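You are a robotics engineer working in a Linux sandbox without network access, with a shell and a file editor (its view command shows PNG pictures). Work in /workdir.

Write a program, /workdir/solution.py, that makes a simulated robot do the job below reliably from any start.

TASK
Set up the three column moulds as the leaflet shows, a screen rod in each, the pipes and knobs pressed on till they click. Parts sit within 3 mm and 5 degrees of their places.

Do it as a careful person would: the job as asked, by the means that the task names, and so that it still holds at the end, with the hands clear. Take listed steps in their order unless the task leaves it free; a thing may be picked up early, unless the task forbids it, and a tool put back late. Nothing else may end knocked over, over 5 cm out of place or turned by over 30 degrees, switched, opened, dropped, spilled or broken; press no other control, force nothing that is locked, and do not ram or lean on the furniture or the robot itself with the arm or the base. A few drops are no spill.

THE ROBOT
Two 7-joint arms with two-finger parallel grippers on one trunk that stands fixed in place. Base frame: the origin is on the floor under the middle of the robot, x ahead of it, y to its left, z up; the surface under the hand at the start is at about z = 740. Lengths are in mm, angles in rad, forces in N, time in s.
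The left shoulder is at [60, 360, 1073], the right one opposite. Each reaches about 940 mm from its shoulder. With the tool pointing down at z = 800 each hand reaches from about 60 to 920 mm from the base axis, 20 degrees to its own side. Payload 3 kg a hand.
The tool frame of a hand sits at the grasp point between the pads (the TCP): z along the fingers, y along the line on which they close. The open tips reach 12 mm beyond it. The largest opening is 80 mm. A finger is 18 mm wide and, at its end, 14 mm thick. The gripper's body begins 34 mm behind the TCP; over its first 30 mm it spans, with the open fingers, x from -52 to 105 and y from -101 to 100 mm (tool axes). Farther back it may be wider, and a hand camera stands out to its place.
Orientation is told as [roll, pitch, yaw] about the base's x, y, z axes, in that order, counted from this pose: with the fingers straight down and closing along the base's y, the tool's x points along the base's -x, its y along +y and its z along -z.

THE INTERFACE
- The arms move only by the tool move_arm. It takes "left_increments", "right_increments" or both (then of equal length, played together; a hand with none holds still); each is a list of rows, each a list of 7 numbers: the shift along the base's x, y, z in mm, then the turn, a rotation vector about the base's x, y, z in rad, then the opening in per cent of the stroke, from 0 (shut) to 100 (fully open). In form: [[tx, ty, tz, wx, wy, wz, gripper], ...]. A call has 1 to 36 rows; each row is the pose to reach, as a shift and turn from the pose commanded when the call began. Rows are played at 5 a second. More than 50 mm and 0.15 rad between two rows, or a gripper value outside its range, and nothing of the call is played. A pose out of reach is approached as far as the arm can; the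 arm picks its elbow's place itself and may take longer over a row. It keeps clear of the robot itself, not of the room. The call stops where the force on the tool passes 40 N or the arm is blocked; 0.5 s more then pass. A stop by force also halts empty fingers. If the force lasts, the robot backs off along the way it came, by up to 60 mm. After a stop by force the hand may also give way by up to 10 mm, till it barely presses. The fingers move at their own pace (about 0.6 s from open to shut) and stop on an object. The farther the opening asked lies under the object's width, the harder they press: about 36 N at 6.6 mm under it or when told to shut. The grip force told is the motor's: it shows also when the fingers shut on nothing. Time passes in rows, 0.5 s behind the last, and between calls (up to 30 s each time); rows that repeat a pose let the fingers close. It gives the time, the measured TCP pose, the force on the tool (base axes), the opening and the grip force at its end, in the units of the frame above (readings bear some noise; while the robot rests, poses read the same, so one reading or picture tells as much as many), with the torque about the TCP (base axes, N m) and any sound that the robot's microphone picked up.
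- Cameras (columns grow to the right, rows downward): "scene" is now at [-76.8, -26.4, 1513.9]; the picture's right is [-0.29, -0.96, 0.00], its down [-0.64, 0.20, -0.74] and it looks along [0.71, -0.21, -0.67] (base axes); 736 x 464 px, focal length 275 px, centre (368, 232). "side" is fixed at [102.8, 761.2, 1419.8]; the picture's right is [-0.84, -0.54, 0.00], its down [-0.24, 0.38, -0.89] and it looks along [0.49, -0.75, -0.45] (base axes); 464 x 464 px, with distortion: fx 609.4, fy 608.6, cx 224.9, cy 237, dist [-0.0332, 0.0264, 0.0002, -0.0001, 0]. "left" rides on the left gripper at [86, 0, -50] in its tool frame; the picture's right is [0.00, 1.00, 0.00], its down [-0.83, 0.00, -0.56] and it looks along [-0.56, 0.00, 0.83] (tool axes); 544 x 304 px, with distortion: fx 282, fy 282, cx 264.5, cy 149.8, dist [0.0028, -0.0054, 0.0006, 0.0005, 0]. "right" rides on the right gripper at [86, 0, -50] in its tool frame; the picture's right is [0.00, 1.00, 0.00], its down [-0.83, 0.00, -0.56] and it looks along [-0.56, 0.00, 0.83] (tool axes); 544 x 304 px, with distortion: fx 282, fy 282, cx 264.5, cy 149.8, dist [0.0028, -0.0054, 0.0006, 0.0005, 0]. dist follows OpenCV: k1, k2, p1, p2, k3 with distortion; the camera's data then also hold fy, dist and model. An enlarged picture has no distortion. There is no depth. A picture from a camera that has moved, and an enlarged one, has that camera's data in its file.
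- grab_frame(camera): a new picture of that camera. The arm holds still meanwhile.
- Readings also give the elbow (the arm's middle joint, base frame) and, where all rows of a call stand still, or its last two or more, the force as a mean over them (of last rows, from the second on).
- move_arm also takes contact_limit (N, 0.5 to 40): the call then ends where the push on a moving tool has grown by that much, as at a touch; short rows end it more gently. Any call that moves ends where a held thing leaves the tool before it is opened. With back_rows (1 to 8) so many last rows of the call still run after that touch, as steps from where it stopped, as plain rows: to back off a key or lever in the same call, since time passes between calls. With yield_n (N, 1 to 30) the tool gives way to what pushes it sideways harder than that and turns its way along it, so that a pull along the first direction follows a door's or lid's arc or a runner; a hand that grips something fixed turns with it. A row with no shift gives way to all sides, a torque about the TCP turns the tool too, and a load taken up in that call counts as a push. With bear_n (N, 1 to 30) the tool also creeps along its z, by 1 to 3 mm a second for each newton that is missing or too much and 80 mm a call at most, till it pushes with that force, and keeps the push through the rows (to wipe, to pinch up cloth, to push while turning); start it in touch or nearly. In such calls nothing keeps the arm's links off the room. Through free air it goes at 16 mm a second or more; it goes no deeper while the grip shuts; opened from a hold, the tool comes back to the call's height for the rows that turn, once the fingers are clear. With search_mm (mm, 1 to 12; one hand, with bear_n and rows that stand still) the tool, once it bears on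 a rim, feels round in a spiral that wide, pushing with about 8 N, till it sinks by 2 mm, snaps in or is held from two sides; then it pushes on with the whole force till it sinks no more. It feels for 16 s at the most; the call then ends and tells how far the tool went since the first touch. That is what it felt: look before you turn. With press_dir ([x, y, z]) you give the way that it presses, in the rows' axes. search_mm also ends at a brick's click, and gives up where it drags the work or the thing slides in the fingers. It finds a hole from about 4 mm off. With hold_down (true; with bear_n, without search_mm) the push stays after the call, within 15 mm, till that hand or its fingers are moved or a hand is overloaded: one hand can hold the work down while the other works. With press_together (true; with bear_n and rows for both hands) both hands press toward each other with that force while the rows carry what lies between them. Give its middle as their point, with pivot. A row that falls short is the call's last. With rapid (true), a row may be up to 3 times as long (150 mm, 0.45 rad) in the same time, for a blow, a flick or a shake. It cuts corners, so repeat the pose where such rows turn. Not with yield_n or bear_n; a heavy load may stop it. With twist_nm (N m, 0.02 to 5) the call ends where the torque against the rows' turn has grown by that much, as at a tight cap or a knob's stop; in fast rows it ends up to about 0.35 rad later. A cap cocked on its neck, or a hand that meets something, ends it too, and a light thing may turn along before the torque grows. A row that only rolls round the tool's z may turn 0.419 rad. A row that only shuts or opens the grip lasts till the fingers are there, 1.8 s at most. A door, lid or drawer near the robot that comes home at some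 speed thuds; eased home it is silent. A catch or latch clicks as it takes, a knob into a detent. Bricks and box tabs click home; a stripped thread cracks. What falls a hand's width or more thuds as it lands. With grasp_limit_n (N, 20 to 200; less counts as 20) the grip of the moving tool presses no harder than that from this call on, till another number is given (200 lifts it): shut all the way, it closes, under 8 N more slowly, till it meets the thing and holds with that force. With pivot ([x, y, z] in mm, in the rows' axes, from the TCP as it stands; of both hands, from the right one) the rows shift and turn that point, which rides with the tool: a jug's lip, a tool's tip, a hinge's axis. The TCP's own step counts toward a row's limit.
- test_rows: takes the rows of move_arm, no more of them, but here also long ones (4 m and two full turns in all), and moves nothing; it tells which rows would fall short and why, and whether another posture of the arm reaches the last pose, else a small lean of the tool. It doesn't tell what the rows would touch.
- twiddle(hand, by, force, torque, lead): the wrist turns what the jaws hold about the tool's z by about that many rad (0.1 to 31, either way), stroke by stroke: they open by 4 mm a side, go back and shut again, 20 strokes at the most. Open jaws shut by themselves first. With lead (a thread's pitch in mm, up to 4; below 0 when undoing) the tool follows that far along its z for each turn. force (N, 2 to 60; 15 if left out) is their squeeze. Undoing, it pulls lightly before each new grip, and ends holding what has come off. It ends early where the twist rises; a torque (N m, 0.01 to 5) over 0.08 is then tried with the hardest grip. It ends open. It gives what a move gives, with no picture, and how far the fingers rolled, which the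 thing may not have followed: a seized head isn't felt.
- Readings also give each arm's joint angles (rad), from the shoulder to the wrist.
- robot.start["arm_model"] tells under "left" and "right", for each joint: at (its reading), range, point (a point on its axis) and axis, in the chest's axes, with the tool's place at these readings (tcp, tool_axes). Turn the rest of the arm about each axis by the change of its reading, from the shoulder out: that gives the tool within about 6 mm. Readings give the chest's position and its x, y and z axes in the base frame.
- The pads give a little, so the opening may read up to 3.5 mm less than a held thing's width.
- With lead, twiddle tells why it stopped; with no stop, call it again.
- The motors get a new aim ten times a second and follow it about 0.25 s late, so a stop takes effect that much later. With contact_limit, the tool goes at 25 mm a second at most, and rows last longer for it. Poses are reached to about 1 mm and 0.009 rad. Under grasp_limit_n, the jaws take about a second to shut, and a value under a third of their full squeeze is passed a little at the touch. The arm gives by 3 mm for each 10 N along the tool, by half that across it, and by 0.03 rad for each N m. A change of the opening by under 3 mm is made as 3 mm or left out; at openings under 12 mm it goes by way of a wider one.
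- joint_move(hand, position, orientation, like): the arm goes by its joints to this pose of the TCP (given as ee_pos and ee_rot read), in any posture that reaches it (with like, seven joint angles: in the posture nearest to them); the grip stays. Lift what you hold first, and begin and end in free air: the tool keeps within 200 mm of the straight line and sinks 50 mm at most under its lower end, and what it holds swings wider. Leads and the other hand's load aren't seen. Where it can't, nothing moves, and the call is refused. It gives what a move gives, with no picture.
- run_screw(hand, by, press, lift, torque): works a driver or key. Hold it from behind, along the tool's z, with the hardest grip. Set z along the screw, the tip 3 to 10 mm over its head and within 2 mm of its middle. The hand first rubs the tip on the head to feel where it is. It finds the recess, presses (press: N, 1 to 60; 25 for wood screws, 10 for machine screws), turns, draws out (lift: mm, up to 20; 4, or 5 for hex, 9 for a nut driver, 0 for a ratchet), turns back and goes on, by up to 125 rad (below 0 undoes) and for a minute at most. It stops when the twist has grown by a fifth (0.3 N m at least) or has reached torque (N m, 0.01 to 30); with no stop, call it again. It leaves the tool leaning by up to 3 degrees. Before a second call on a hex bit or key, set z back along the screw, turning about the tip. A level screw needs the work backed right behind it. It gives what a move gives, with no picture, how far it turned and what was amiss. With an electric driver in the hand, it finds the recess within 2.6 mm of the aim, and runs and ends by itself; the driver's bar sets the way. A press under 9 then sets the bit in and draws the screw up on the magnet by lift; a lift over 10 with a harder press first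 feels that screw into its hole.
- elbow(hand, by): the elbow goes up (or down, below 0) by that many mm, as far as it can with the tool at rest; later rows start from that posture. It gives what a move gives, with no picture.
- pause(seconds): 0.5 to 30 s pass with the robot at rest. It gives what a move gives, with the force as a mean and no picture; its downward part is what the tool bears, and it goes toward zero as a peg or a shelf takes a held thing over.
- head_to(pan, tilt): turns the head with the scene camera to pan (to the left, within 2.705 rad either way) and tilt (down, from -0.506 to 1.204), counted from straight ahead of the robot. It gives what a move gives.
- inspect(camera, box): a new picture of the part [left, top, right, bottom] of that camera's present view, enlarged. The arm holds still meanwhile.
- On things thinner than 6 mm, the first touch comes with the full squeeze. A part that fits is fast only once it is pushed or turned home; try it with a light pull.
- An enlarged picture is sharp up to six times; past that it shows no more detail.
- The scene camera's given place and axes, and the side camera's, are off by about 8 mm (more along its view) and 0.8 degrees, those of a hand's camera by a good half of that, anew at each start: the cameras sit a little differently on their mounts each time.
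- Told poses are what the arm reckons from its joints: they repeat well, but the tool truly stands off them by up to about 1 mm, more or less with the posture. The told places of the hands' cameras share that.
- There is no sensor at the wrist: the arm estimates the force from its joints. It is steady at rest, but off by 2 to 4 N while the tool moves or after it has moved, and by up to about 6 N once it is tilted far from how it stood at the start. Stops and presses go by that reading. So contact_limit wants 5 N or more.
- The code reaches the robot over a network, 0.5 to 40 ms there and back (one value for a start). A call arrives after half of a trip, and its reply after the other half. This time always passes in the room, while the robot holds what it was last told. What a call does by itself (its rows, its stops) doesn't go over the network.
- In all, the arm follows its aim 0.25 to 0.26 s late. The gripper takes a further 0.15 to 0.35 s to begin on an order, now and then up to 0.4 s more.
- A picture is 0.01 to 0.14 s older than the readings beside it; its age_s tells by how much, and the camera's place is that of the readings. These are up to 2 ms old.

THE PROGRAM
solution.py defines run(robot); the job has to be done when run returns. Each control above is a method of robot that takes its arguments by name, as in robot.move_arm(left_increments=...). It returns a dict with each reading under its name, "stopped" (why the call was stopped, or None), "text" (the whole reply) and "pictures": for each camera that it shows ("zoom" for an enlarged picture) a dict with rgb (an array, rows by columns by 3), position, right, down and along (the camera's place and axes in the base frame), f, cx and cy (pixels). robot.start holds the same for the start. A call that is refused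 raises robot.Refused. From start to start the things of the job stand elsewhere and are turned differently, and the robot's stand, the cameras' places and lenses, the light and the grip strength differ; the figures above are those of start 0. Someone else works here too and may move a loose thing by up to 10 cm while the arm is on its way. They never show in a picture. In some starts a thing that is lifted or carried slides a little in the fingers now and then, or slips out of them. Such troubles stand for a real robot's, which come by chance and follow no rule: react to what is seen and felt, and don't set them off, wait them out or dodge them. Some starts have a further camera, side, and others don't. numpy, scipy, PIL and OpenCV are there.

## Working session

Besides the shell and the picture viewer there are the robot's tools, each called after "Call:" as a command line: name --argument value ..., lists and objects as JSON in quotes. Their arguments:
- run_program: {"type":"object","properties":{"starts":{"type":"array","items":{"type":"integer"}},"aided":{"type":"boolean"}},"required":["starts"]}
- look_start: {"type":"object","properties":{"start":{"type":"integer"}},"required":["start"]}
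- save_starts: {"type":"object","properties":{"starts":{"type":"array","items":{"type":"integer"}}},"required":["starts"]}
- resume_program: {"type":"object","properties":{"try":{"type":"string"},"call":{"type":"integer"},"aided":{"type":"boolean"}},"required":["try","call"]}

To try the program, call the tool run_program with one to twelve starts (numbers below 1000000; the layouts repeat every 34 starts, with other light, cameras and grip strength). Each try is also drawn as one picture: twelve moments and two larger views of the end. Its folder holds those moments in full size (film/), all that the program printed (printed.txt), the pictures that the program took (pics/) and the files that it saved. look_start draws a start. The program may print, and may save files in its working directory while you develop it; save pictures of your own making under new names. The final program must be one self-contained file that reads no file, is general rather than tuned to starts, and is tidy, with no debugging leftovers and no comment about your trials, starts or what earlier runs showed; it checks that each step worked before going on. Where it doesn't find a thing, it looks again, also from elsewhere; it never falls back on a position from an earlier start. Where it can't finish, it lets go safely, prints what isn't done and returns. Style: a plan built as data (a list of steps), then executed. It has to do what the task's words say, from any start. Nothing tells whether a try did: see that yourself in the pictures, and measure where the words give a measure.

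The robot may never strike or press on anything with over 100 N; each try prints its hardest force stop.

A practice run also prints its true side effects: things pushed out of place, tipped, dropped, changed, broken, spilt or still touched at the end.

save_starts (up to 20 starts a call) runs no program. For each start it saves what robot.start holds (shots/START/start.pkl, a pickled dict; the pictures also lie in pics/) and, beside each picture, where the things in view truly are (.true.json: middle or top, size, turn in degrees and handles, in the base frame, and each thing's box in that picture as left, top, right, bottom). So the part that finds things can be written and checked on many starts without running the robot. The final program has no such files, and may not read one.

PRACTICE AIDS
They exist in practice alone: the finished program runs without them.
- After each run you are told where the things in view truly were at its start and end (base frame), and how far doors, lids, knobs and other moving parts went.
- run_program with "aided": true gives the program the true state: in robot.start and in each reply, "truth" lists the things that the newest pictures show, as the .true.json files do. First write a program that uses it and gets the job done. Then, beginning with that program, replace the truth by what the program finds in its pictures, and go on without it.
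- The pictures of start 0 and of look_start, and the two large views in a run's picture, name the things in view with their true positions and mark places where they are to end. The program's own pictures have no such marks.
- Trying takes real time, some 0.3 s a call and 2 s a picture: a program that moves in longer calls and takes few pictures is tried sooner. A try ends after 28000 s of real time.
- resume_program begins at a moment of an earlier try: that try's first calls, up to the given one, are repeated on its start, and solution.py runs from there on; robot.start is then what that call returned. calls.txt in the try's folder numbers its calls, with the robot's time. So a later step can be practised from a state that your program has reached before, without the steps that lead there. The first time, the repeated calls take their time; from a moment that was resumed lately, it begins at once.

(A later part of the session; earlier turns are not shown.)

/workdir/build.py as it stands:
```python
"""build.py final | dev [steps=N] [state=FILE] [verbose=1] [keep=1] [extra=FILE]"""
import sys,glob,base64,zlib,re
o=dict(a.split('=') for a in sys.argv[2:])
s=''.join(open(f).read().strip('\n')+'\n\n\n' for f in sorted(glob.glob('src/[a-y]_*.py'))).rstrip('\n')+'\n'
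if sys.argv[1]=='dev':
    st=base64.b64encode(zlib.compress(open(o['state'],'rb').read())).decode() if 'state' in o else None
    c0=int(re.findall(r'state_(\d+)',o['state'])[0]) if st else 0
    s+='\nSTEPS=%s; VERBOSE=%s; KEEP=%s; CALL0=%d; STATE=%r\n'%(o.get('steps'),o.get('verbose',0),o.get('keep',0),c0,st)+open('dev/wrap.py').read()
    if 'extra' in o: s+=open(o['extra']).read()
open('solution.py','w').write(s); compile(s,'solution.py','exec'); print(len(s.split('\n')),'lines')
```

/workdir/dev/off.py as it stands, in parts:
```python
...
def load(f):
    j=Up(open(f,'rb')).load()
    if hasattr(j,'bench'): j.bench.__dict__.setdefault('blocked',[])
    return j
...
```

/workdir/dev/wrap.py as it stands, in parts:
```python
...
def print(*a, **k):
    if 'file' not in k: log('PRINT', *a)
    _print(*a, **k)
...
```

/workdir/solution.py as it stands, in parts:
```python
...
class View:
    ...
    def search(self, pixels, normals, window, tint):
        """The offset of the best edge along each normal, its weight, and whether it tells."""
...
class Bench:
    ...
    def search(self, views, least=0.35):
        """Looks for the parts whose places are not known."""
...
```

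```bash
cd /workdir && python build.py final && awk 'length>100' solution.py | wc -l && python - <<'EOF'
import ast,re,collections
src=open('solution.py').read(); t=ast.parse(src)
defs=set()
for n in ast.walk(t):
    if isinstance(n,(ast.FunctionDef,ast.ClassDef)): defs.add(n.name)
for n in t.body:
    if isinstance(n,ast.Assign):
        for x in n.targets:
            for y in ast.walk(x):
                if isinstance(y,ast.Name): defs.add(y.id)
    if isinstance(n,(ast.Import,ast.ImportFrom)):
        for a in n.names: defs.add(a.asname or a.name)
cnt=collections.Counter(re.findall(r'\w+',src))
print('unused:',[d for d in defs if cnt[d]<2])
print('io:',[w for w in ('open','pickle','truth','imwrite','sleep','load','json') if re.search(r'\b'+w+r'\(',src) or (w=='truth' and w in src)])
EOF
python -m pyflakes solution.py 2>&1 | head; grep -n "#" solution.py | cut -c1-130; ls shots | head -3; ls shots/102 shots/102/pics
```

```text
1780 lines
0
unused: ['run']
io: []
python3.13: No module named pyflakes
21:# ---------------------------------------------------------------- geometry
107:# ---------------------------------------------------------------- the parts
109:# Colours, told by log red/green (a), log blue/green (b) and log brightness (v), all counted
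110:# from the colour of the bench.
123:# A way to hold a part: the width between the pads, the gap left on each side before closing,
124:# the least height of the finger tips above the part's foot, the place along the part, the turn
125:# of the hand, how far the fingers stay short of the middle, and whether the part can be set in
126:# its place when held so.
159:# A rim is a circle, the side of it that is brighter (1 inside, -1 outside), and the way it faces.
225:# ---------------------------------------------------------------- vision
561:# ---------------------------------------------------------------- the bench
741:# ---------------------------------------------------------------- the arms
754:# The hand's body, a block on its side and its camera, as boxes in the tool frame.
761:# Hands and loads cross the bench this high above it, over the tallest loose part.
800:        # The bias makes the hand's readings agree with the told place of its camera.
821:    # -- where the arm can be
939:    # -- moving
1045:    # -- looking
1067:# ---------------------------------------------------------------- choosing grasps
1069:# One carry: the part, taken at `source` by an arm whose tool has the pose `grip` in the part's
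1070:# frame, and brought to `goal`, which is either its place or a free spot on the bench.
1219:                # A lying part is raised most easily when its top points to the shoulder.
1348:# ---------------------------------------------------------------- the job
1350:# A step sets one part at `y` along the base, with its foot `seat` above the base's foot. The part
1351:# slides in over the last `entry` mm, round or into its `guide`; it is let go `drop` above its
1352:# seat, after being pressed on if it `snaps`.
1361:# Tool poses as x, y, z, yaw and lean: in the robot's frame to park and to find the base, and from
1362:# the base's foot to calibrate a camera and to look over the bench.
1374:# Where a part is aimed, along the hand's x and y, after each time that it would not go in.
1376:# The yoke's way over the pipes' rims: toward the robot, along the base, height and tilt.
1393:    # -- getting to know the bench
1522:    # -- taking and setting down
1613:    # -- putting in place
1713:    # -- working through the plan
0
1
10
shots/102:
pics
start.pkl

shots/102/pics:
000_left.json
000_left.png
000_left.true.json
000_right.json
000_right.png
000_right.true.json
000_scene.json
000_scene.png
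000_scene.true.json
000_side.json
000_side.png
000_side.true.json
```

Call:
run_program --starts '[30,31,32,33,246,249,252,255,258,261,264,265]'

```text
start 30: the program ran to its end; ended at 507 s after 350 calls; force stops 0; side effects: none; picture: runs/043_start30/film.png
truly, at the start (base frame, mm): foot bung middle [609.0, 8.0, 757.0], turned -113.0 degrees; flower screen rod middle [605.0, -437.0, 811.0], turned -82.0 degrees; guide lid middle [638.0, -661.0, 750.0], turned -102.0 degrees; foot bung middle [738.0, -12.0, 757.0], turned -91.0 degrees; flower screen rod middle [705.0, -541.0, 811.0], turned -99.0 degrees; guide lid middle [742.0, -614.0, 750.0], turned -83.0 degrees; foot bung middle [842.0, 5.0, 757.0], turned -84.0 degrees; flower screen rod middle [816.0, -488.0, 811.0], turned -60.0 degrees; guide lid middle [820.0, -608.0, 750.0], turned -96.0 degrees; pipe yoke middle [729.0, -297.0, 745.0], turned -78.0 degrees; mould pipe middle [616.0, -175.0, 795.0], turned 1.0 degrees; pull knob middle [615.0, -262.0, 751.0], turned 20.0 degrees; mould pipe middle [674.0, -105.0, 795.0], turned -18.0 degrees; pull knob middle [620.0, -316.0, 751.0], turned 27.0 degrees; mould pipe middle [875.0, -81.0, 795.0], turned 28.0 degrees; pull knob middle [617.0, -365.0, 751.0], turned 11.0 degrees
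truly, at the end (base frame, mm): foot bung middle [825.0, -230.0, 765.0], turned -63.0 degrees; flower screen rod middle [824.0, -231.0, 853.0], turned -67.0 degrees; guide lid middle [825.0, -390.0, 882.0], turned -112.0 degrees; foot bung middle [824.0, -309.0, 765.0], turned -150.0 degrees; flower screen rod middle [824.0, -309.0, 853.0], turned -83.0 degrees; guide lid middle [824.0, -231.0, 882.0], turned -25.0 degrees; foot bung middle [825.0, -390.0, 765.0], turned -129.0 degrees; flower screen rod middle [824.0, -390.0, 853.0], turned -133.0 degrees; guide lid middle [824.0, -309.0, 882.0], turned -46.0 degrees; pipe yoke middle [824.0, -309.0, 835.0], turned -90.0 degrees; mould pipe middle [824.0, -309.0, 825.0], turned 17.0 degrees; pull knob middle [824.0, -231.0, 923.0], turned -39.0 degrees; mould pipe middle [825.0, -230.0, 825.0], turned 1.0 degrees; pull knob middle [824.0, -309.0, 923.0], turned -32.0 degrees; mould pipe middle [825.0, -390.0, 825.0], turned 49.0 degrees; pull knob middle [824.0, -390.0, 923.0], turned 11.0 degrees
Trying again, as a part is not where it was.

start 31: the program ran to its end; ended at 598 s after 389 calls; force stops 0; side effects: none; picture: runs/043_start31/film.png
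truly, at the start (base frame, mm): foot bung middle [602.0, -17.0, 757.0], turned -94.0 degrees; flower screen rod middle [665.0, -521.0, 811.0], turned -82.0 degrees; guide lid middle [724.0, -688.0, 750.0], turned -82.0 degrees; foot bung middle [696.0, -21.0, 757.0], turned -80.0 degrees; flower screen rod middle [745.0, -534.0, 811.0], turned -78.0 degrees; guide lid middle [649.0, -600.0, 750.0], turned -104.0 degrees; foot bung middle [853.0, -10.0, 757.0], turned -81.0 degrees; flower screen rod middle [838.0, -499.0, 811.0], turned -93.0 degrees; guide lid middle [854.0, -656.0, 750.0], turned -110.0 degrees; pipe yoke middle [730.0, -324.0, 745.0], turned -76.0 degrees; mould pipe middle [657.0, -120.0, 795.0], turned 4.0 degrees; pull knob middle [637.0, -242.0, 751.0], turned -7.0 degrees; mould pipe middle [738.0, -112.0, 795.0], turned 7.0 degrees; pull knob middle [585.0, -233.0, 751.0], turned -13.0 degrees; mould pipe middle [870.0, -119.0, 795.0], turned 20.0 degrees; pull knob middle [601.0, -427.0, 751.0], turned 3.0 degrees
truly, at the end (base frame, mm): foot bung middle [825.0, -229.0, 765.0], turned -41.0 degrees; flower screen rod middle [824.0, -230.0, 853.0], turned -61.0 degrees; guide lid middle [824.0, -311.0, 882.0], turned 5.0 degrees; foot bung middle [825.0, -311.0, 765.0], turned 10.0 degrees; flower screen rod middle [824.0, -311.0, 853.0], turned -56.0 degrees; guide lid middle [825.0, -230.0, 882.0], turned -50.0 degrees; foot bung middle [825.0, -391.0, 765.0], turned -80.0 degrees; flower screen rod middle [824.0, -391.0, 853.0], turned -48.0 degrees; guide lid middle [824.0, -391.0, 882.0], turned -135.0 degrees; pipe yoke middle [824.0, -311.0, 835.0], turned -90.0 degrees; mould pipe middle [825.0, -311.0, 825.0], turned 36.0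 degrees; pull knob middle [824.0, -311.0, 923.0], turned -19.0 degrees; mould pipe middle [825.0, -229.0, 825.0], turned 39.0 degrees; pull knob middle [824.0, -391.0, 923.0], turned -30.0 degrees; mould pipe middle [825.0, -391.0, 825.0], turned 46.0 degrees; pull knob middle [824.0, -230.0, 923.0], turned 17.0 degrees
Trying again, as the fingers missed the bung.
Trying again, as the yoke left the fingers.

start 32: the program ran to its end; ended at 515 s after 354 calls; force stops 1, the hardest at 40 N; side effects: none; picture: runs/043_start32/film.png
truly, at the start (base frame, mm): foot bung middle [631.0, 45.0, 757.0], turned -103.0 degrees; flower screen rod middle [604.0, -494.0, 811.0], turned -94.0 degrees; guide lid middle [617.0, -635.0, 750.0], turned -124.0 degrees; foot bung middle [722.0, 22.0, 757.0], turned -81.0 degrees; flower screen rod middle [759.0, -516.0, 811.0], turned -88.0 degrees; guide lid middle [713.0, -655.0, 750.0], turned -81.0 degrees; foot bung middle [841.0, -26.0, 757.0], turned -102.0 degrees; flower screen rod middle [828.0, -554.0, 811.0], turned -82.0 degrees; guide lid middle [862.0, -645.0, 750.0], turned -68.0 degrees; pipe yoke middle [703.0, -319.0, 745.0], turned -97.0 degrees; mould pipe middle [631.0, -44.0, 795.0], turned 5.0 degrees; pull knob middle [597.0, -256.0, 751.0], turned 18.0 degrees; mould pipe middle [635.0, -116.0, 795.0], turned -3.0 degrees; pull knob middle [605.0, -202.0, 751.0], turned -28.0 degrees; mould pipe middle [801.0, -103.0, 795.0], turned 11.0 degrees; pull knob middle [616.0, -377.0, 751.0], turned 14.0 degrees
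truly, at the end (base frame, mm): foot bung middle [825.0, -310.0, 765.0], turned -117.0 degrees; flower screen rod middle [824.0, -231.0, 853.0], turned -71.0 degrees; guide lid middle [825.0, -231.0, 882.0], turned -65.0 degrees; foot bung middle [825.0, -230.0, 765.0], turned -111.0 degrees; guide lid middle [824.0, -311.0, 882.0], turned -28.0 degrees; foot bung middle [825.0, -389.0, 765.0], turned 151.0 degrees; flower screen rod middle [824.0, -389.0, 853.0], turned -67.0 degrees; guide lid middle [825.0, -389.0, 882.0], turned -106.0 degrees; pipe yoke middle [825.0, -310.0, 835.0], turned -90.0 degrees; mould pipe middle [825.0, -310.0, 825.0], turned -15.0 degrees; pull knob middle [824.0, -389.0, 923.0], turned 5.0 degrees; mould pipe middle [825.0, -389.0, 825.0], turned -56.0 degrees; pull knob middle [824.0, -311.0, 923.0], turned -75.0 degrees; mould pipe middle [825.0, -230.0, 825.0], turned 16.0 degrees; pull knob middle [824.0, -231.0, 923.0], turned 22.0 degrees; brown mailer front wall middle [620.0, 470.0, 741.0], turned to 0.0 degrees (shut 90.0, open 0.0)
truly, parts that move: brown mailer front wall turns from 90 (shut) to 0 (open) degrees: 0 at the start, 0 to 0 on the way, 0 at the end

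start 33: the program ran to its end; ended at 616 s after 410 calls; force stops 1, the hardest at 41 N; side effects: none; picture: runs/043_start33/film.png
truly, at the start (base frame, mm): foot bung middle [625.0, 0.0, 757.0], turned -86.0 degrees; flower screen rod middle [617.0, -483.0, 811.0], turned -116.0 degrees; guide lid middle [726.0, -699.0, 750.0], turned -70.0 degrees; foot bung middle [707.0, 28.0, 757.0], turned -88.0 degrees; flower screen rod middle [738.0, -490.0, 811.0], turned -91.0 degrees; guide lid middle [743.0, -608.0, 750.0], turned -84.0 degrees; foot bung middle [846.0, -17.0, 757.0], turned -102.0 degrees; flower screen rod middle [813.0, -487.0, 811.0], turned -99.0 degrees; guide lid middle [839.0, -634.0, 750.0], turned -77.0 degrees; pipe yoke middle [698.0, -301.0, 745.0], turned -90.0 degrees; mould pipe middle [606.0, -177.0, 795.0], turned -17.0 degrees; pull knob middle [614.0, -263.0, 751.0], turned 30.0 degrees; mould pipe middle [736.0, -93.0, 795.0], turned 31.0 degrees; pull knob middle [606.0, -325.0, 751.0], turned -15.0 degrees; mould pipe middle [849.0, -129.0, 795.0], turned 18.0 degrees; pull knob middle [588.0, -380.0, 751.0], turned 12.0 degrees
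truly, at the end (base frame, mm): foot bung middle [825.0, -230.0, 765.0], turned -64.0 degrees; flower screen rod middle [824.0, -230.0, 853.0], turned -95.0 degrees; guide lid middle [826.0, -389.0, 882.0], turned -49.0 degrees; foot bung middle [825.0, -309.0, 765.0], turned -119.0 degrees; flower screen rod middle [825.0, -309.0, 853.0], turned -89.0 degrees; guide lid middle [825.0, -230.0, 882.0], turned -86.0 degrees; foot bung middle [826.0, -390.0, 765.0], turned 138.0 degrees; flower screen rod middle [825.0, -390.0, 853.0], turned -173.0 degrees; guide lid middle [825.0, -309.0, 882.0], turned -25.0 degrees; pipe yoke middle [825.0, -309.0, 835.0], turned -90.0 degrees; mould pipe middle [825.0, -230.0, 825.0], turned 5.0 degrees; pull knob middle [825.0, -390.0, 923.0], turned 21.0 degrees; mould pipe middle [825.0, -309.0, 825.0], turned 77.0 degrees; pull knob middle [824.0, -230.0, 923.0], turned -46.0 degrees; mould pipe middle [826.0, -390.0, 825.0], turned -48.0 degrees; pull knob middle [825.0, -309.0, 923.0], turned 20.0 degrees
Trying again, as the right arm was stopped on its way.
Trying again, as a part is not where it was.

start 246: the program ran to its end; ended at 547 s after 370 calls; force stops 0; side effects: none; picture: runs/043_start246/film.png
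truly, at the start (base frame, mm): foot bung middle [631.0, -1.0, 757.0], turned -88.0 degrees; flower screen rod middle [607.0, -445.0, 811.0], turned -92.0 degrees; guide lid middle [629.0, -612.0, 750.0], turned -107.0 degrees; foot bung middle [712.0, 24.0, 757.0], turned -103.0 degrees; flower screen rod middle [697.0, -518.0, 811.0], turned -108.0 degrees; guide lid middle [735.0, -628.0, 750.0], turned -114.0 degrees; foot bung middle [825.0, -9.0, 757.0], turned -65.0 degrees; flower screen rod middle [786.0, -487.0, 811.0], turned -60.0 degrees; guide lid middle [821.0, -585.0, 750.0], turned -89.0 degrees; pipe yoke middle [695.0, -316.0, 745.0], turned -95.0 degrees; mould pipe middle [654.0, -118.0, 795.0], turned -6.0 degrees; pull knob middle [600.0, -179.0, 751.0], turned 27.0 degrees; mould pipe middle [735.0, -88.0, 795.0], turned -37.0 degrees; pull knob middle [608.0, -308.0, 751.0], turned 14.0 degrees; mould pipe middle [840.0, -118.0, 795.0], turned -13.0 degrees; pull knob middle [616.0, -357.0, 751.0], turned 19.0 degrees
truly, at the end (base frame, mm): foot bung middle [825.0, -230.0, 765.0], turned -28.0 degrees; flower screen rod middle [824.0, -230.0, 853.0], turned -76.0 degrees; guide lid middle [825.0, -229.0, 882.0], turned -51.0 degrees; foot bung middle [825.0, -310.0, 765.0], turned -141.0 degrees; flower screen rod middle [824.0, -310.0, 853.0], turned -88.0 degrees; guide lid middle [824.0, -390.0, 882.0], turned -136.0 degrees; foot bung middle [825.0, -390.0, 765.0], turned -174.0 degrees; flower screen rod middle [824.0, -390.0, 853.0], turned -91.0 degrees; guide lid middle [825.0, -310.0, 882.0], turned -51.0 degrees; pipe yoke middle [824.0, -311.0, 835.0], turned -90.0 degrees; mould pipe middle [825.0, -310.0, 825.0], turned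 17.0 degrees; pull knob middle [824.0, -230.0, 923.0], turned 25.0 degrees; mould pipe middle [825.0, -230.0, 825.0], turned -4.0 degrees; pull knob middle [824.0, -390.0, 923.0], turned 14.0 degrees; mould pipe middle [825.0, -390.0, 825.0], turned 38.0 degrees; pull knob middle [824.0, -310.0, 923.0], turned 87.0 degrees
Trying again, as the yoke left the fingers.
Trying again, as the lid left the fingers.

start 249: the program ran to its end; ended at 179 s after 112 calls; force stops 0; side effects: none; picture: runs/043_start249/film.png
truly, at the start (base frame, mm): foot bung middle [636.0, 33.0, 757.0], turned -92.0 degrees; flower screen rod middle [612.0, -456.0, 811.0], turned -69.0 degrees; guide lid middle [654.0, -614.0, 750.0], turned -90.0 degrees; foot bung middle [738.0, -11.0, 757.0], turned -93.0 degrees; flower screen rod middle [716.0, -515.0, 811.0], turned -100.0 degrees; guide lid middle [731.0, -635.0, 750.0], turned -94.0 degrees; foot bung middle [869.0, -6.0, 757.0], turned -109.0 degrees; flower screen rod middle [846.0, -482.0, 811.0], turned -109.0 degrees; guide lid middle [817.0, -659.0, 750.0], turned -107.0 degrees; pipe yoke middle [739.0, -312.0, 745.0], turned -80.0 degrees; mould pipe middle [595.0, -133.0, 795.0], turned -1.0 degrees; pull knob middle [609.0, -233.0, 751.0], turned -16.0 degrees; mould pipe middle [670.0, -107.0, 795.0], turned 16.0 degrees; pull knob middle [653.0, -240.0, 751.0], turned -1.0 degrees; mould pipe middle [882.0, -104.0, 795.0], turned 3.0 degrees; pull knob middle [645.0, -363.0, 751.0], turned -21.0 degrees
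truly, at the end (base frame, mm): foot bung middle [825.0, -230.0, 765.0], turned -104.0 degrees; flower screen rod middle [612.0, -456.0, 811.0], turned -69.0 degrees; guide lid middle [654.0, -614.0, 750.0], turned -90.0 degrees; foot bung middle [825.0, -310.0, 765.0], turned -147.0 degrees; flower screen rod middle [716.0, -515.0, 811.0], turned -100.0 degrees; guide lid middle [731.0, -635.0, 750.0], turned -94.0 degrees; foot bung middle [600.0, -16.0, 757.0], turned -114.0 degrees; flower screen rod middle [846.0, -482.0, 811.0], turned -109.0 degrees; guide lid middle [817.0, -659.0, 750.0], turned -107.0 degrees; pipe yoke middle [739.0, -312.0, 745.0], turned -80.0 degrees; mould pipe middle [595.0, -133.0, 795.0], turned -1.0 degrees; pull knob middle [609.0, -233.0, 751.0], turned -16.0 degrees; mould pipe middle [670.0, -107.0, 795.0], turned 16.0 degrees; pull knob middle [653.0, -240.0, 751.0], turned -1.0 degrees; mould pipe middle [882.0, -104.0, 795.0], turned 3.0 degrees; pull knob middle [645.0, -363.0, 751.0], turned -21.0 degrees
Trying again, as the left arm fell short of its goal.
Trying again, as the left arm fell short of its goal.
Trying again, as the left arm fell short of its goal.
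Trying again, as the left arm fell short of its goal.
Trying again, as the left arm fell short of its goal.
Trying again, as the left arm fell short of its goal.
Trying again, as the left arm fell short of its goal.
Trying again, as the left arm fell short of its goal.
Trying again, as the left arm fell short of its goal.
Trying again, as the left arm fell short of its goal.
Trying again, as the left arm fell short of its goal.
Trying again, as the left arm fell short of its goal.
Trying again, as the left arm fell short of its goal.
Giving up, as the bung could not be put in its place.
Not done: the bung at -80 mm along the base.
Not done: the pipe at +80 mm along the base.
Not done: the pipe at +0 mm along the base.
Not done: the pipe at -80 mm along the base.
Not done: the yoke at +0 mm along the base.
Not done: the rod at +80 mm along the base.
Not done: the rod at +0 mm along the base.
Not done: the rod at -80 mm along the base.
Not done: the lid at +80 mm along the base.
Not done: the lid at +0 mm along the base.
Not done: the lid at -80 mm along the base.
Not done: the knob at +80 mm along the base.
Not done: the knob at +0 mm along the base.
Not done: the knob at -80 mm along the base.

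start 252: the program ran to its end; ended at 534 s after 360 calls; force stops 0; side effects: none; picture: runs/043_start252/film.png
truly, at the start (base frame, mm): foot bung middle [604.0, -1.0, 757.0], turned -91.0 degrees; flower screen rod middle [634.0, -522.0, 811.0], turned -98.0 degrees; guide lid middle [615.0, -607.0, 750.0], turned -64.0 degrees; foot bung middle [714.0, -24.0, 757.0], turned -82.0 degrees; flower screen rod middle [735.0, -520.0, 811.0], turned -90.0 degrees; guide lid middle [735.0, -603.0, 750.0], turned -114.0 degrees; foot bung middle [869.0, 22.0, 757.0], turned -63.0 degrees; flower screen rod middle [820.0, -483.0, 811.0], turned -113.0 degrees; guide lid middle [824.0, -630.0, 750.0], turned -68.0 degrees; pipe yoke middle [703.0, -337.0, 745.0], turned -101.0 degrees; mould pipe middle [601.0, -150.0, 795.0], turned 6.0 degrees; pull knob middle [611.0, -229.0, 751.0], turned -12.0 degrees; mould pipe middle [692.0, -127.0, 795.0], turned -5.0 degrees; pull knob middle [582.0, -314.0, 751.0], turned -7.0 degrees; mould pipe middle [840.0, -114.0, 795.0], turned 6.0 degrees; pull knob middle [595.0, -437.0, 751.0], turned -25.0 degrees
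truly, at the end (base frame, mm): foot bung middle [824.0, -230.0, 765.0], turned -89.0 degrees; flower screen rod middle [824.0, -230.0, 853.0], turned -75.0 degrees; guide lid middle [825.0, -230.0, 882.0], turned -9.0 degrees; foot bung middle [825.0, -309.0, 765.0], turned -168.0 degrees; flower screen rod middle [824.0, -309.0, 853.0], turned -75.0 degrees; guide lid middle [825.0, -309.0, 882.0], turned -58.0 degrees; foot bung middle [825.0, -390.0, 765.0], turned -113.0 degrees; flower screen rod middle [824.0, -390.0, 853.0], turned -27.0 degrees; guide lid middle [825.0, -390.0, 882.0], turned -81.0 degrees; pipe yoke middle [825.0, -310.0, 835.0], turned -90.0 degrees; mould pipe middle [824.0, -230.0, 825.0], turned 34.0 degrees; pull knob middle [824.0, -230.0, 923.0], turned -16.0 degrees; mould pipe middle [825.0, -309.0, 825.0], turned 34.0 degrees; pull knob middle [824.0, -309.0, 923.0], turned -5.0 degrees; mould pipe middle [825.0, -390.0, 825.0], turned 21.0 degrees; pull knob middle [824.0, -390.0, 923.0], turned -17.0 degrees

start 255: the program ran to its end; ended at 535 s after 355 calls; force stops 0; side effects: none; picture: runs/043_start255/film.png
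truly, at the start (base frame, mm): foot bung middle [603.0, -22.0, 757.0], turned -78.0 degrees; flower screen rod middle [618.0, -471.0, 811.0], turned -68.0 degrees; guide lid middle [747.0, -693.0, 750.0], turned -74.0 degrees; foot bung middle [734.0, -11.0, 757.0], turned -88.0 degrees; flower screen rod middle [708.0, -523.0, 811.0], turned -90.0 degrees; guide lid middle [753.0, -592.0, 750.0], turned -86.0 degrees; foot bung middle [815.0, 20.0, 757.0], turned -96.0 degrees; flower screen rod middle [862.0, -514.0, 811.0], turned -96.0 degrees; guide lid middle [855.0, -623.0, 750.0], turned -102.0 degrees; pipe yoke middle [705.0, -333.0, 745.0], turned -87.0 degrees; mould pipe middle [622.0, -136.0, 795.0], turned 29.0 degrees; pull knob middle [615.0, -234.0, 751.0], turned 24.0 degrees; mould pipe middle [725.0, -96.0, 795.0], turned 11.0 degrees; pull knob middle [601.0, -322.0, 751.0], turned -5.0 degrees; mould pipe middle [813.0, -128.0, 795.0], turned -35.0 degrees; pull knob middle [611.0, -394.0, 751.0], turned 27.0 degrees
truly, at the end (base frame, mm): foot bung middle [825.0, -231.0, 765.0], turned -11.0 degrees; flower screen rod middle [824.0, -232.0, 853.0], turned -53.0 degrees; guide lid middle [825.0, -311.0, 882.0], turned 23.0 degrees; foot bung middle [825.0, -311.0, 765.0], turned 7.0 degrees; flower screen rod middle [824.0, -311.0, 853.0], turned -76.0 degrees; guide lid middle [824.0, -231.0, 882.0], turned -84.0 degrees; foot bung middle [825.0, -389.0, 765.0], turned -113.0 degrees; flower screen rod middle [824.0, -389.0, 853.0], turned -75.0 degrees; guide lid middle [824.0, -389.0, 882.0], turned -126.0 degrees; pipe yoke middle [825.0, -310.0, 835.0], turned -90.0 degrees; mould pipe middle [825.0, -231.0, 825.0], turned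 60.0 degrees; pull knob middle [824.0, -232.0, 923.0], turned 19.0 degrees; mould pipe middle [825.0, -311.0, 825.0], turned 55.0 degrees; pull knob middle [824.0, -389.0, 923.0], turned -5.0 degrees; mould pipe middle [825.0, -389.0, 825.0], turned -53.0 degrees; pull knob middle [824.0, -311.0, 923.0], turned 73.0 degrees

start 258: the program ran to its end; ended at 528 s after 361 calls; force stops 0; side effects: none; picture: runs/043_start258/film.png
truly, at the start (base frame, mm): foot bung middle [655.0, -13.0, 757.0], turned -69.0 degrees; flower screen rod middle [626.0, -433.0, 811.0], turned -83.0 degrees; guide lid middle [612.0, -648.0, 750.0], turned -114.0 degrees; foot bung middle [750.0, 2.0, 757.0], turned -88.0 degrees; flower screen rod middle [714.0, -520.0, 811.0], turned -91.0 degrees; guide lid middle [726.0, -619.0, 750.0], turned -105.0 degrees; foot bung middle [853.0, 34.0, 757.0], turned -95.0 degrees; flower screen rod middle [846.0, -486.0, 811.0], turned -82.0 degrees; guide lid middle [842.0, -620.0, 750.0], turned -83.0 degrees; pipe yoke middle [741.0, -287.0, 745.0], turned -88.0 degrees; mould pipe middle [630.0, -190.0, 795.0], turned 3.0 degrees; pull knob middle [658.0, -347.0, 751.0], turned 13.0 degrees; mould pipe middle [666.0, -97.0, 795.0], turned 20.0 degrees; pull knob middle [653.0, -249.0, 751.0], turned 2.0 degrees; mould pipe middle [835.0, -106.0, 795.0], turned 27.0 degrees; pull knob middle [592.0, -355.0, 751.0], turned -22.0 degrees
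truly, at the end (base frame, mm): foot bung middle [825.0, -310.0, 765.0], turned -38.0 degrees; flower screen rod middle [825.0, -230.0, 853.0], turned -68.0 degrees; guide lid middle [826.0, -390.0, 882.0], turned -120.0 degrees; foot bung middle [825.0, -231.0, 765.0], turned -127.0 degrees; flower screen rod middle [825.0, -310.0, 853.0], turned -70.0 degrees; guide lid middle [825.0, -230.0, 882.0], turned -44.0 degrees; foot bung middle [826.0, -390.0, 765.0], turned -133.0 degrees; flower screen rod middle [826.0, -390.0, 853.0], turned -36.0 degrees; guide lid middle [826.0, -310.0, 882.0], turned -31.0 degrees; pipe yoke middle [825.0, -310.0, 835.0], turned -90.0 degrees; mould pipe middle [825.0, -310.0, 825.0], turned 47.0 degrees; pull knob middle [825.0, -310.0, 923.0], turned 17.0 degrees; mould pipe middle [825.0, -231.0, 825.0], turned 54.0 degrees; pull knob middle [826.0, -390.0, 923.0], turned -11.0 degrees; mould pipe middle [826.0, -390.0, 825.0], turned 40.0 degrees; pull knob middle [825.0, -230.0, 923.0], turned -15.0 degrees

start 261: the program ran to its end; ended at 557 s after 362 calls; force stops 0; side effects: none; picture: runs/043_start261/film.png
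truly, at the start (base frame, mm): foot bung middle [602.0, 13.0, 757.0], turned -89.0 degrees; flower screen rod middle [611.0, -505.0, 811.0], turned -97.0 degrees; guide lid middle [642.0, -651.0, 750.0], turned -124.0 degrees; foot bung middle [720.0, -18.0, 757.0], turned -90.0 degrees; flower screen rod middle [694.0, -524.0, 811.0], turned -73.0 degrees; guide lid middle [758.0, -649.0, 750.0], turned -91.0 degrees; foot bung middle [856.0, 30.0, 757.0], turned -112.0 degrees; flower screen rod middle [771.0, -561.0, 811.0], turned -74.0 degrees; guide lid middle [854.0, -636.0, 750.0], turned -76.0 degrees; pipe yoke middle [746.0, -339.0, 745.0], turned -91.0 degrees; mould pipe middle [642.0, -86.0, 795.0], turned 6.0 degrees; pull knob middle [630.0, -262.0, 751.0], turned 25.0 degrees; mould pipe middle [720.0, -105.0, 795.0], turned -5.0 degrees; pull knob middle [680.0, -382.0, 751.0], turned 30.0 degrees; mould pipe middle [864.0, -78.0, 795.0], turned 19.0 degrees; pull knob middle [656.0, -314.0, 751.0], turned 12.0 degrees
truly, at the end (base frame, mm): foot bung middle [825.0, -231.0, 765.0], turned -11.0 degrees; flower screen rod middle [824.0, -230.0, 853.0], turned -72.0 degrees; guide lid middle [825.0, -230.0, 882.0], turned -70.0 degrees; foot bung middle [825.0, -310.0, 765.0], turned 81.0 degrees; flower screen rod middle [825.0, -310.0, 853.0], turned -50.0 degrees; guide lid middle [825.0, -310.0, 882.0], turned -34.0 degrees; foot bung middle [825.0, -390.0, 765.0], turned -146.0 degrees; flower screen rod middle [824.0, -391.0, 853.0], turned -59.0 degrees; guide lid middle [825.0, -391.0, 882.0], turned -97.0 degrees; pipe yoke middle [825.0, -310.0, 835.0], turned -90.0 degrees; mould pipe middle [825.0, -310.0, 825.0], turned 28.0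 degrees; pull knob middle [824.0, -391.0, 923.0], turned 18.0 degrees; mould pipe middle [825.0, -231.0, 825.0], turned 52.0 degrees; pull knob middle [824.0, -230.0, 923.0], turned 59.0 degrees; mould pipe middle [825.0, -391.0, 825.0], turned 64.0 degrees; pull knob middle [825.0, -310.0, 923.0], turned 47.0 degrees

start 264: the program ran to its end; ended at 552 s after 366 calls; force stops 0; side effects: none; picture: runs/043_start264/film.png
truly, at the start (base frame, mm): foot bung middle [606.0, 1.0, 757.0], turned -111.0 degrees; flower screen rod middle [671.0, -515.0, 811.0], turned -87.0 degrees; guide lid middle [643.0, -654.0, 750.0], turned -105.0 degrees; foot bung middle [748.0, 7.0, 757.0], turned -81.0 degrees; flower screen rod middle [751.0, -527.0, 811.0], turned -104.0 degrees; guide lid middle [734.0, -628.0, 750.0], turned -55.0 degrees; foot bung middle [869.0, -22.0, 757.0], turned -82.0 degrees; flower screen rod middle [818.0, -523.0, 811.0], turned -93.0 degrees; guide lid middle [830.0, -649.0, 750.0], turned -101.0 degrees; pipe yoke middle [712.0, -319.0, 745.0], turned -77.0 degrees; mould pipe middle [649.0, -79.0, 795.0], turned 11.0 degrees; pull knob middle [598.0, -221.0, 751.0], turned 6.0 degrees; mould pipe middle [744.0, -109.0, 795.0], turned -13.0 degrees; pull knob middle [587.0, -318.0, 751.0], turned 5.0 degrees; mould pipe middle [859.0, -128.0, 795.0], turned -6.0 degrees; pull knob middle [616.0, -437.0, 751.0], turned -3.0 degrees
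truly, at the end (base frame, mm): foot bung middle [824.0, -230.0, 765.0], turned -45.0 degrees; flower screen rod middle [824.0, -230.0, 853.0], turned -65.0 degrees; guide lid middle [825.0, -230.0, 882.0], turned -49.0 degrees; foot bung middle [825.0, -310.0, 765.0], turned 34.0 degrees; flower screen rod middle [824.0, -309.0, 853.0], turned -67.0 degrees; guide lid middle [825.0, -310.0, 882.0], turned -2.0 degrees; foot bung middle [825.0, -390.0, 765.0], turned 178.0 degrees; flower screen rod middle [825.0, -390.0, 853.0], turned -55.0 degrees; guide lid middle [825.0, -389.0, 882.0], turned -119.0 degrees; pipe yoke middle [825.0, -310.0, 835.0], turned -90.0 degrees; mould pipe middle [825.0, -310.0, 825.0], turned 41.0 degrees; pull knob middle [824.0, -309.0, 923.0], turned -12.0 degrees; mould pipe middle [824.0, -230.0, 825.0], turned 17.0 degrees; pull knob middle [825.0, -390.0, 923.0], turned 1.0 degrees; mould pipe middle [825.0, -390.0, 825.0], turned -85.0 degrees; pull knob middle [824.0, -230.0, 923.0], turned 10.0 degrees

start 265: the program ran to its end; ended at 510 s after 339 calls; force stops 0; side effects: none; picture: runs/043_start265/film.png
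truly, at the start (base frame, mm): foot bung middle [627.0, -13.0, 757.0], turned -102.0 degrees; flower screen rod middle [666.0, -531.0, 811.0], turned -101.0 degrees; guide lid middle [632.0, -625.0, 750.0], turned -108.0 degrees; foot bung middle [743.0, 19.0, 757.0], turned -71.0 degrees; flower screen rod middle [754.0, -556.0, 811.0], turned -103.0 degrees; guide lid middle [728.0, -640.0, 750.0], turned -67.0 degrees; foot bung middle [843.0, -2.0, 757.0], turned -91.0 degrees; flower screen rod middle [841.0, -567.0, 811.0], turned -99.0 degrees; guide lid middle [816.0, -640.0, 750.0], turned -101.0 degrees; pipe yoke middle [726.0, -339.0, 745.0], turned -74.0 degrees; mould pipe middle [644.0, -116.0, 795.0], turned -23.0 degrees; pull knob middle [740.0, -160.0, 751.0], turned -7.0 degrees; mould pipe middle [727.0, -85.0, 795.0], turned 10.0 degrees; pull knob middle [607.0, -315.0, 751.0], turned -8.0 degrees; mould pipe middle [894.0, -189.0, 795.0], turned 4.0 degrees; pull knob middle [591.0, -396.0, 751.0], turned -22.0 degrees
truly, at the end (base frame, mm): foot bung middle [825.0, -230.0, 765.0], turned 21.0 degrees; flower screen rod middle [825.0, -230.0, 853.0], turned -78.0 degrees; guide lid middle [825.0, -230.0, 882.0], turned -45.0 degrees; foot bung middle [824.0, -310.0, 765.0], turned -152.0 degrees; flower screen rod middle [824.0, -309.0, 853.0], turned -89.0 degrees; guide lid middle [825.0, -309.0, 882.0], turned -3.0 degrees; foot bung middle [825.0, -390.0, 765.0], turned 153.0 degrees; flower screen rod middle [824.0, -389.0, 853.0], turned -83.0 degrees; guide lid middle [824.0, -389.0, 882.0], turned -114.0 degrees; pipe yoke middle [825.0, -310.0, 835.0], turned -90.0 degrees; mould pipe middle [824.0, -310.0, 825.0], turned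 4.0 degrees; pull knob middle [824.0, -389.0, 923.0], turned 39.0 degrees; mould pipe middle [825.0, -390.0, 825.0], turned -55.0 degrees; pull knob middle [825.0, -230.0, 923.0], turned -14.0 degrees; mould pipe middle [825.0, -230.0, 825.0], turned 28.0 degrees; pull knob middle [824.0, -309.0, 923.0], turned -10.0 degrees
```

```bash
cd /workdir && cp solution.py final_043.py && ls runs/043_start249 runs/043_start249/pics | head -60; sed -n '60,115p' runs/043_start249/calls.txt | cut -c1-200; grep -n -i "stop" runs/043_start32/calls.txt runs/043_start33/calls.txt | cut -c1-260 | head -20
```

```text
runs/043_start249:
calls.txt
film
film.png
pics
printed.txt
solution.py

runs/043_start249/pics:
000_left.json
000_left.png
000_right.json
000_right.png
000_scene.json
000_scene.png
000_side.json
000_side.png
005_right.json
005_right.png
007_zoom.json
007_zoom.png
010_zoom.json
010_zoom.png
012_zoom.json
012_zoom.png
015_zoom.json
015_zoom.png
017_right.json
017_right.png
020_right.json
020_right.png
022_right.json
022_right.png
024_right.json
024_right.png
027_right.json
027_right.png
029_right.json
029_right.png
032_right.json
032_right.png
034_right.json
034_right.png
041_zoom.json
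041_zoom.png
050_zoom.json
050_zoom.png
053_right.json
053_right.png
055_right.json
055_right.png
062_zoom.json
062_zoom.png
072_zoom.json
072_zoom.png
076_left.json
076_left.png
078_left.json
078_left.png
081_left.json
60 103.5 s move_arm
61 106.2 s move_arm
62 106.2 s grab_frame
63 108.0 s move_arm
64 108.1 s grab_frame
65 113.1 s move_arm
66 113.1 s grab_frame
67 115.3 s move_arm
68 115.4 s grab_frame
69 116.3 s move_arm
70 118.4 s move_arm
71 120.0 s move_arm
72 125.2 s move_arm
73 125.2 s inspect
74 126.4 s move_arm
75 127.5 s move_arm
76 128.9 s move_arm
77 131.3 s move_arm
78 134.5 s move_arm
79 135.2 s move_arm
80 136.0 s move_arm
81 136.7 s move_arm
82 139.0 s move_arm
83 139.8 s move_arm
84 140.5 s move_arm
85 141.2 s move_arm
86 143.6 s move_arm
87 144.4 s move_arm
88 145.1 s move_arm
89 145.8 s move_arm
90 148.2 s move_arm
91 148.9 s move_arm
92 149.6 s move_arm
93 152.1 s move_arm
94 152.8 s move_arm
95 155.1 s move_arm
96 155.9 s move_arm
97 158.2 s move_arm
98 158.9 s move_arm
99 161.2 s move_arm
100 162.0 s move_arm
101 164.4 s move_arm
102 165.1 s move_arm
103 167.4 s move_arm
104 168.2 s move_arm
105 170.4 s move_arm
106 171.1 s move_arm
107 173.4 s move_arm
108 174.2 s move_arm
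109 176.5 s move_arm
110 177.2 s move_arm
111 178.0 s move_arm
112 178.7 s move_arm
```

View /workdir/runs/043_start249/film.png

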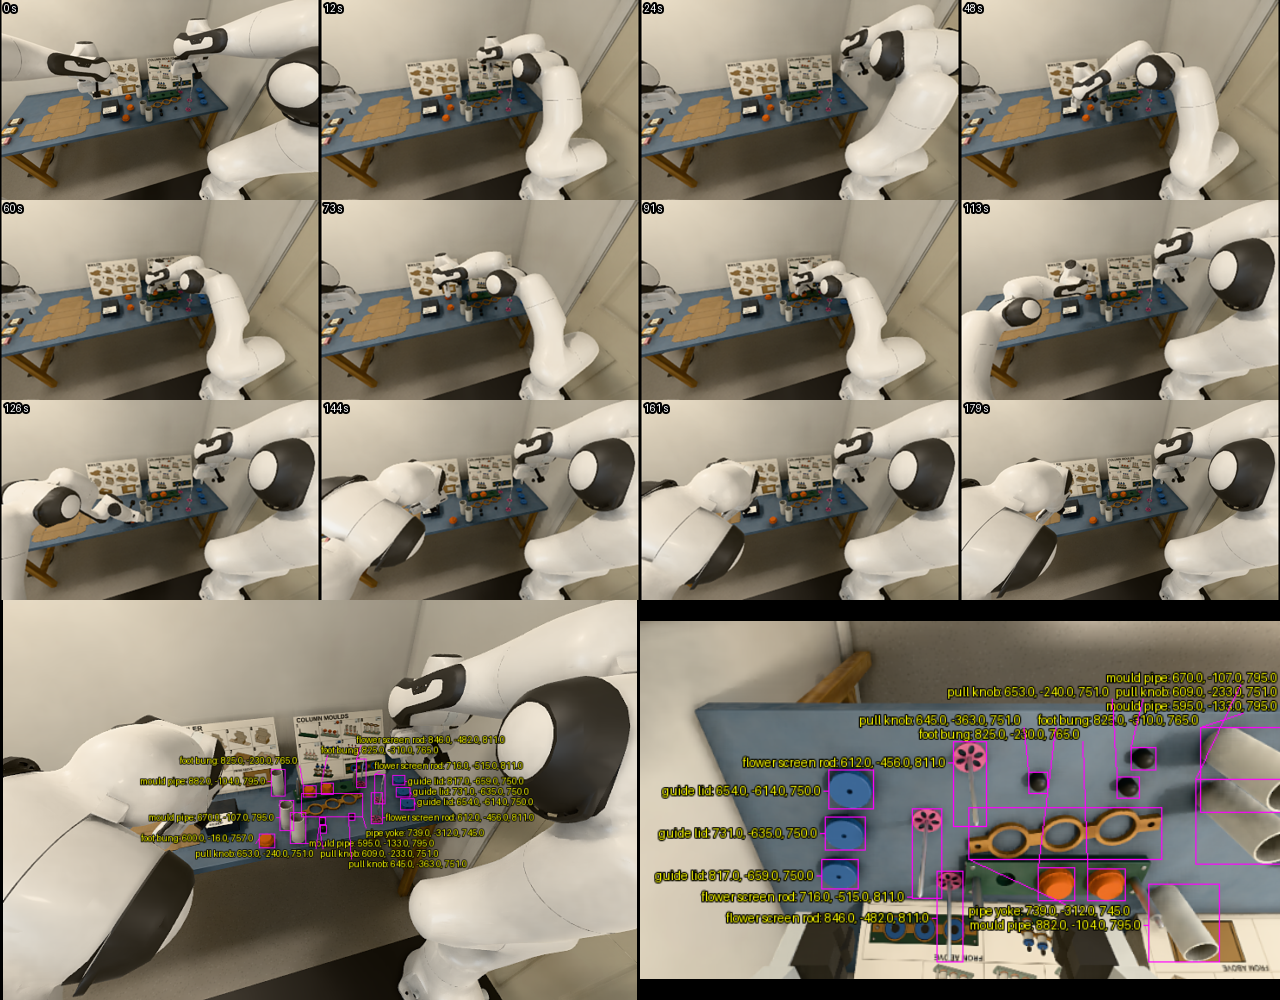

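View /workdir/runs/043_start32/film.png

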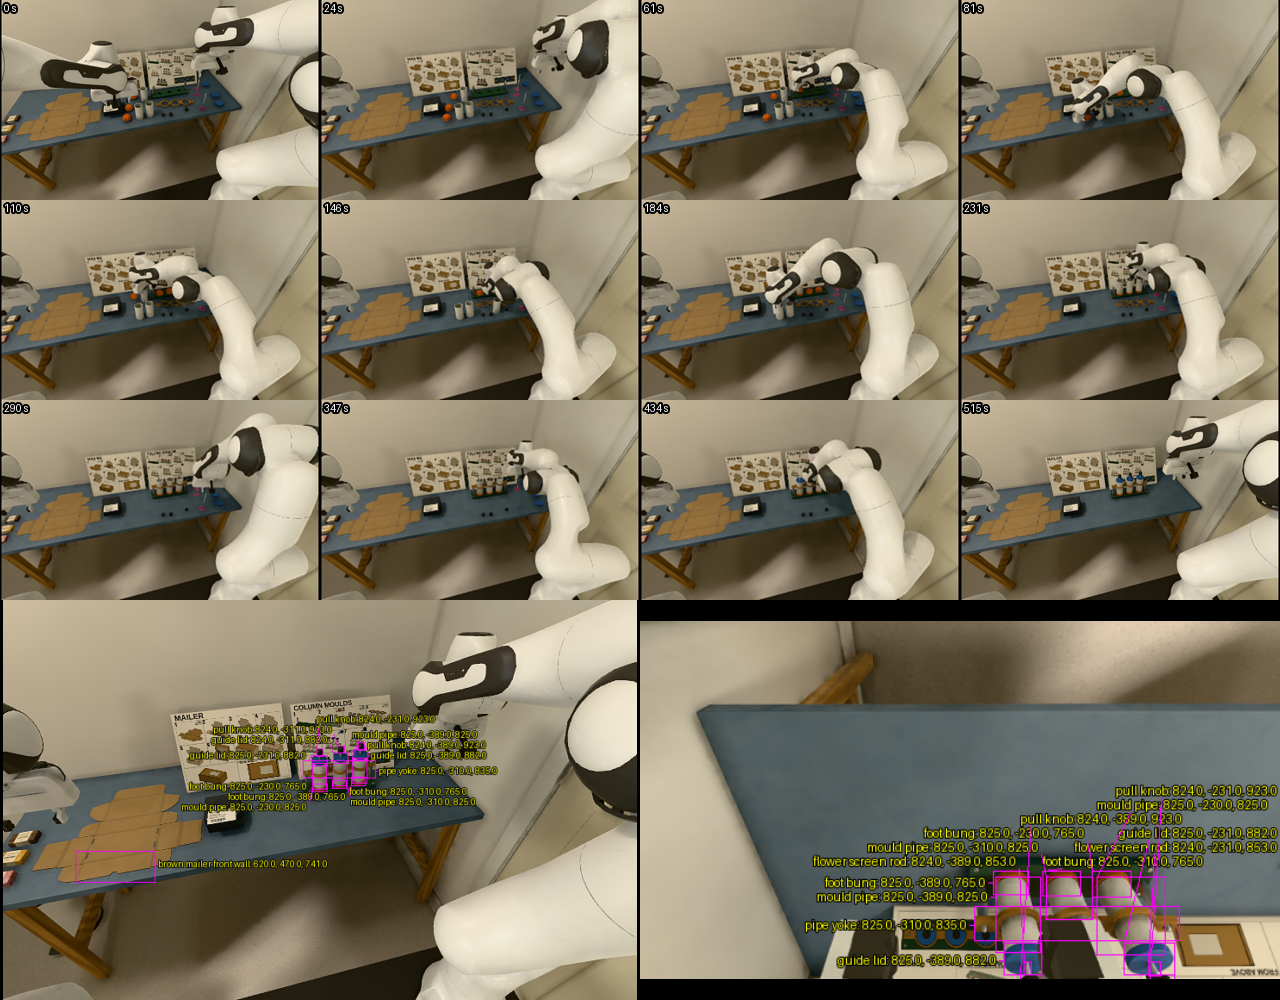

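```bash
cd /workdir && sed -n '150,220p' dev/wrap.py; python build.py dev verbose=1; head -12 runs/043_start32/calls.txt; head -12 runs/043_start33/calls.txt; python - <<'EOF'
import json
for s in (32,33,249):
    for c in ('left','right'):
        j=json.load(open(f'/workdir/runs/043_start{s}/pics/000_{c}.json')); print(s,c,j['position'])
EOF
```

```text
def _(old, s):
    m = [k.name for k in KIT if s.bench.missing(k)]; n = len(s.placed)
    if m: log('   missing', m, 'focus', place_of(s.focus))
    r = old(s)
    if m: log('   still missing', [k.name for k in KIT if s.bench.missing(k)], 'adopted', len(s.placed) - n)
    for x in D.truth or []:
        if m and x.get('tilt', 0) > 5: log('      tilted', x['name'], x['centre'], x['tilt'])
    return r
@patch(Bench, 'suspects')
def _(old, s, view, shape):
    t0 = time.process_time(); r = old(s, view, shape)
    log('   suspects', shape.name, ['%s %.0f (%.2f %.2f)' % (t.middle(), np.degrees(tilt_of(t.pose)), *view.match(t, s.things)) for t in r], 'cpu %.0f' % (time.process_time() - t0))
    save(draw(view, r + s.things, window=1.2), 'susp'); return r
@patch(Bench, 'identify')
def _(old, s, views, suspects):
    t0 = time.process_time(); n = len(s.things); old(s, views, suspects); ok = len(s.things) > n
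    t = s.things[-1] if ok else max(suspects, key=lambda t: s.rate(views, t))
    log('   identify', t.shape.name, ok, t.middle(), 'tilt %.0f head %.0f' % (np.degrees(tilt_of(t.pose)), np.degrees(np.arctan2(t.pose[1, 2], t.pose[0, 2]))), 'rate %.2f' % s.rate(views, t), len(views), tdiff(t), 'cpu %.0f' % (time.process_time() - t0))
    save(np.hstack([draw(v, [t], s.things)[::2, ::2] for v in views]), 'ident')
@patch(Planner, 'righting')
def _(old, s, part):
    t0 = time.process_time(); leg = old(s, part)
    log('   righting', part.shape.name, '%.0f' % np.degrees(tilt_of(part.pose)), leg and ('%s to tilt %.0f lift %.1f lean %.0f > %.0f' % (leg.thing.shape.name, np.degrees(tilt_of(leg.goal)), apply(leg.goal, leg.thing.shape.corners)[:, 2].min() - BENCH, np.degrees(tilt_of(leg.source @ leg.grip @ DOWN)), np.degrees(tilt_of(leg.goal @ leg.grip @ DOWN)))), 'cpu %.0f' % (time.process_time() - t0))
    return leg
@patch(Job, 'let_go')
def _(old, s, arm, *a):
    part = arm.load; log('   let go', state(arm)); old(s, arm, *a)
_run, _Job = run, Job
def run(robot):
    spy = Spy(robot); global Job
    class Up(pickle.Unpickler):
        def persistent_load(s, n): return spy if n == 'robot' else globals()[n[6:]] if n.startswith('class ') else SH[n]
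    if STATE:
        import io
        job = Up(io.BytesIO(zlib.decompress(base64.b64decode(STATE)))).load(); D.calls = CALL0
        job.bench.__dict__.setdefault('blocked', []); job.__dict__.setdefault('clicked', set()); job.__dict__.setdefault('rechecked', set())
    else: job = _Job(spy)
    D.job = job; Job = lambda r: job
    if STATE: _Job.survey = lambda s: None
    if STEPS is not None:
        f = _Job.perform; _Job.perform = lambda s, st: f(s, st) if PLAN.index(st) < STEPS else None
    t0 = time.time()
    try: _run(spy)
    except Exception: print(traceback.format_exc())
    print('END placed', len(job.placed), 'real %.0f s' % (time.time() - t0), 'cpu %.0f' % time.process_time())
1976 lines
1 2.6 s move_arm
2 4.0 s joint_move
3 5.1 s move_arm
4 6.8 s move_arm
5 6.8 s grab_frame
6 9.4 s move_arm
7 9.4 s inspect
8 13.1 s move_arm
9 13.1 s inspect
10 16.1 s move_arm
11 16.1 s inspect
12 19.0 s move_arm
1 2.4 s move_arm
2 3.9 s move_arm
3 6.4 s move_arm
4 6.4 s grab_frame
5 9.8 s move_arm
6 9.8 s inspect
7 13.2 s move_arm
8 13.2 s inspect
9 16.1 s move_arm
10 16.1 s inspect
11 19.1 s move_arm
12 19.1 s inspect
32 left [396.3, 54.0, 1084.7]
32 right [402.6, -405.7, 1170.7]
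33 left [459.9, 117.0, 1101.5]
33 right [338.7, -355.4, 1157.0]
249 left [509.6, 127.2, 1082.8]
249 right [421.0, -348.6, 1168.4]
```

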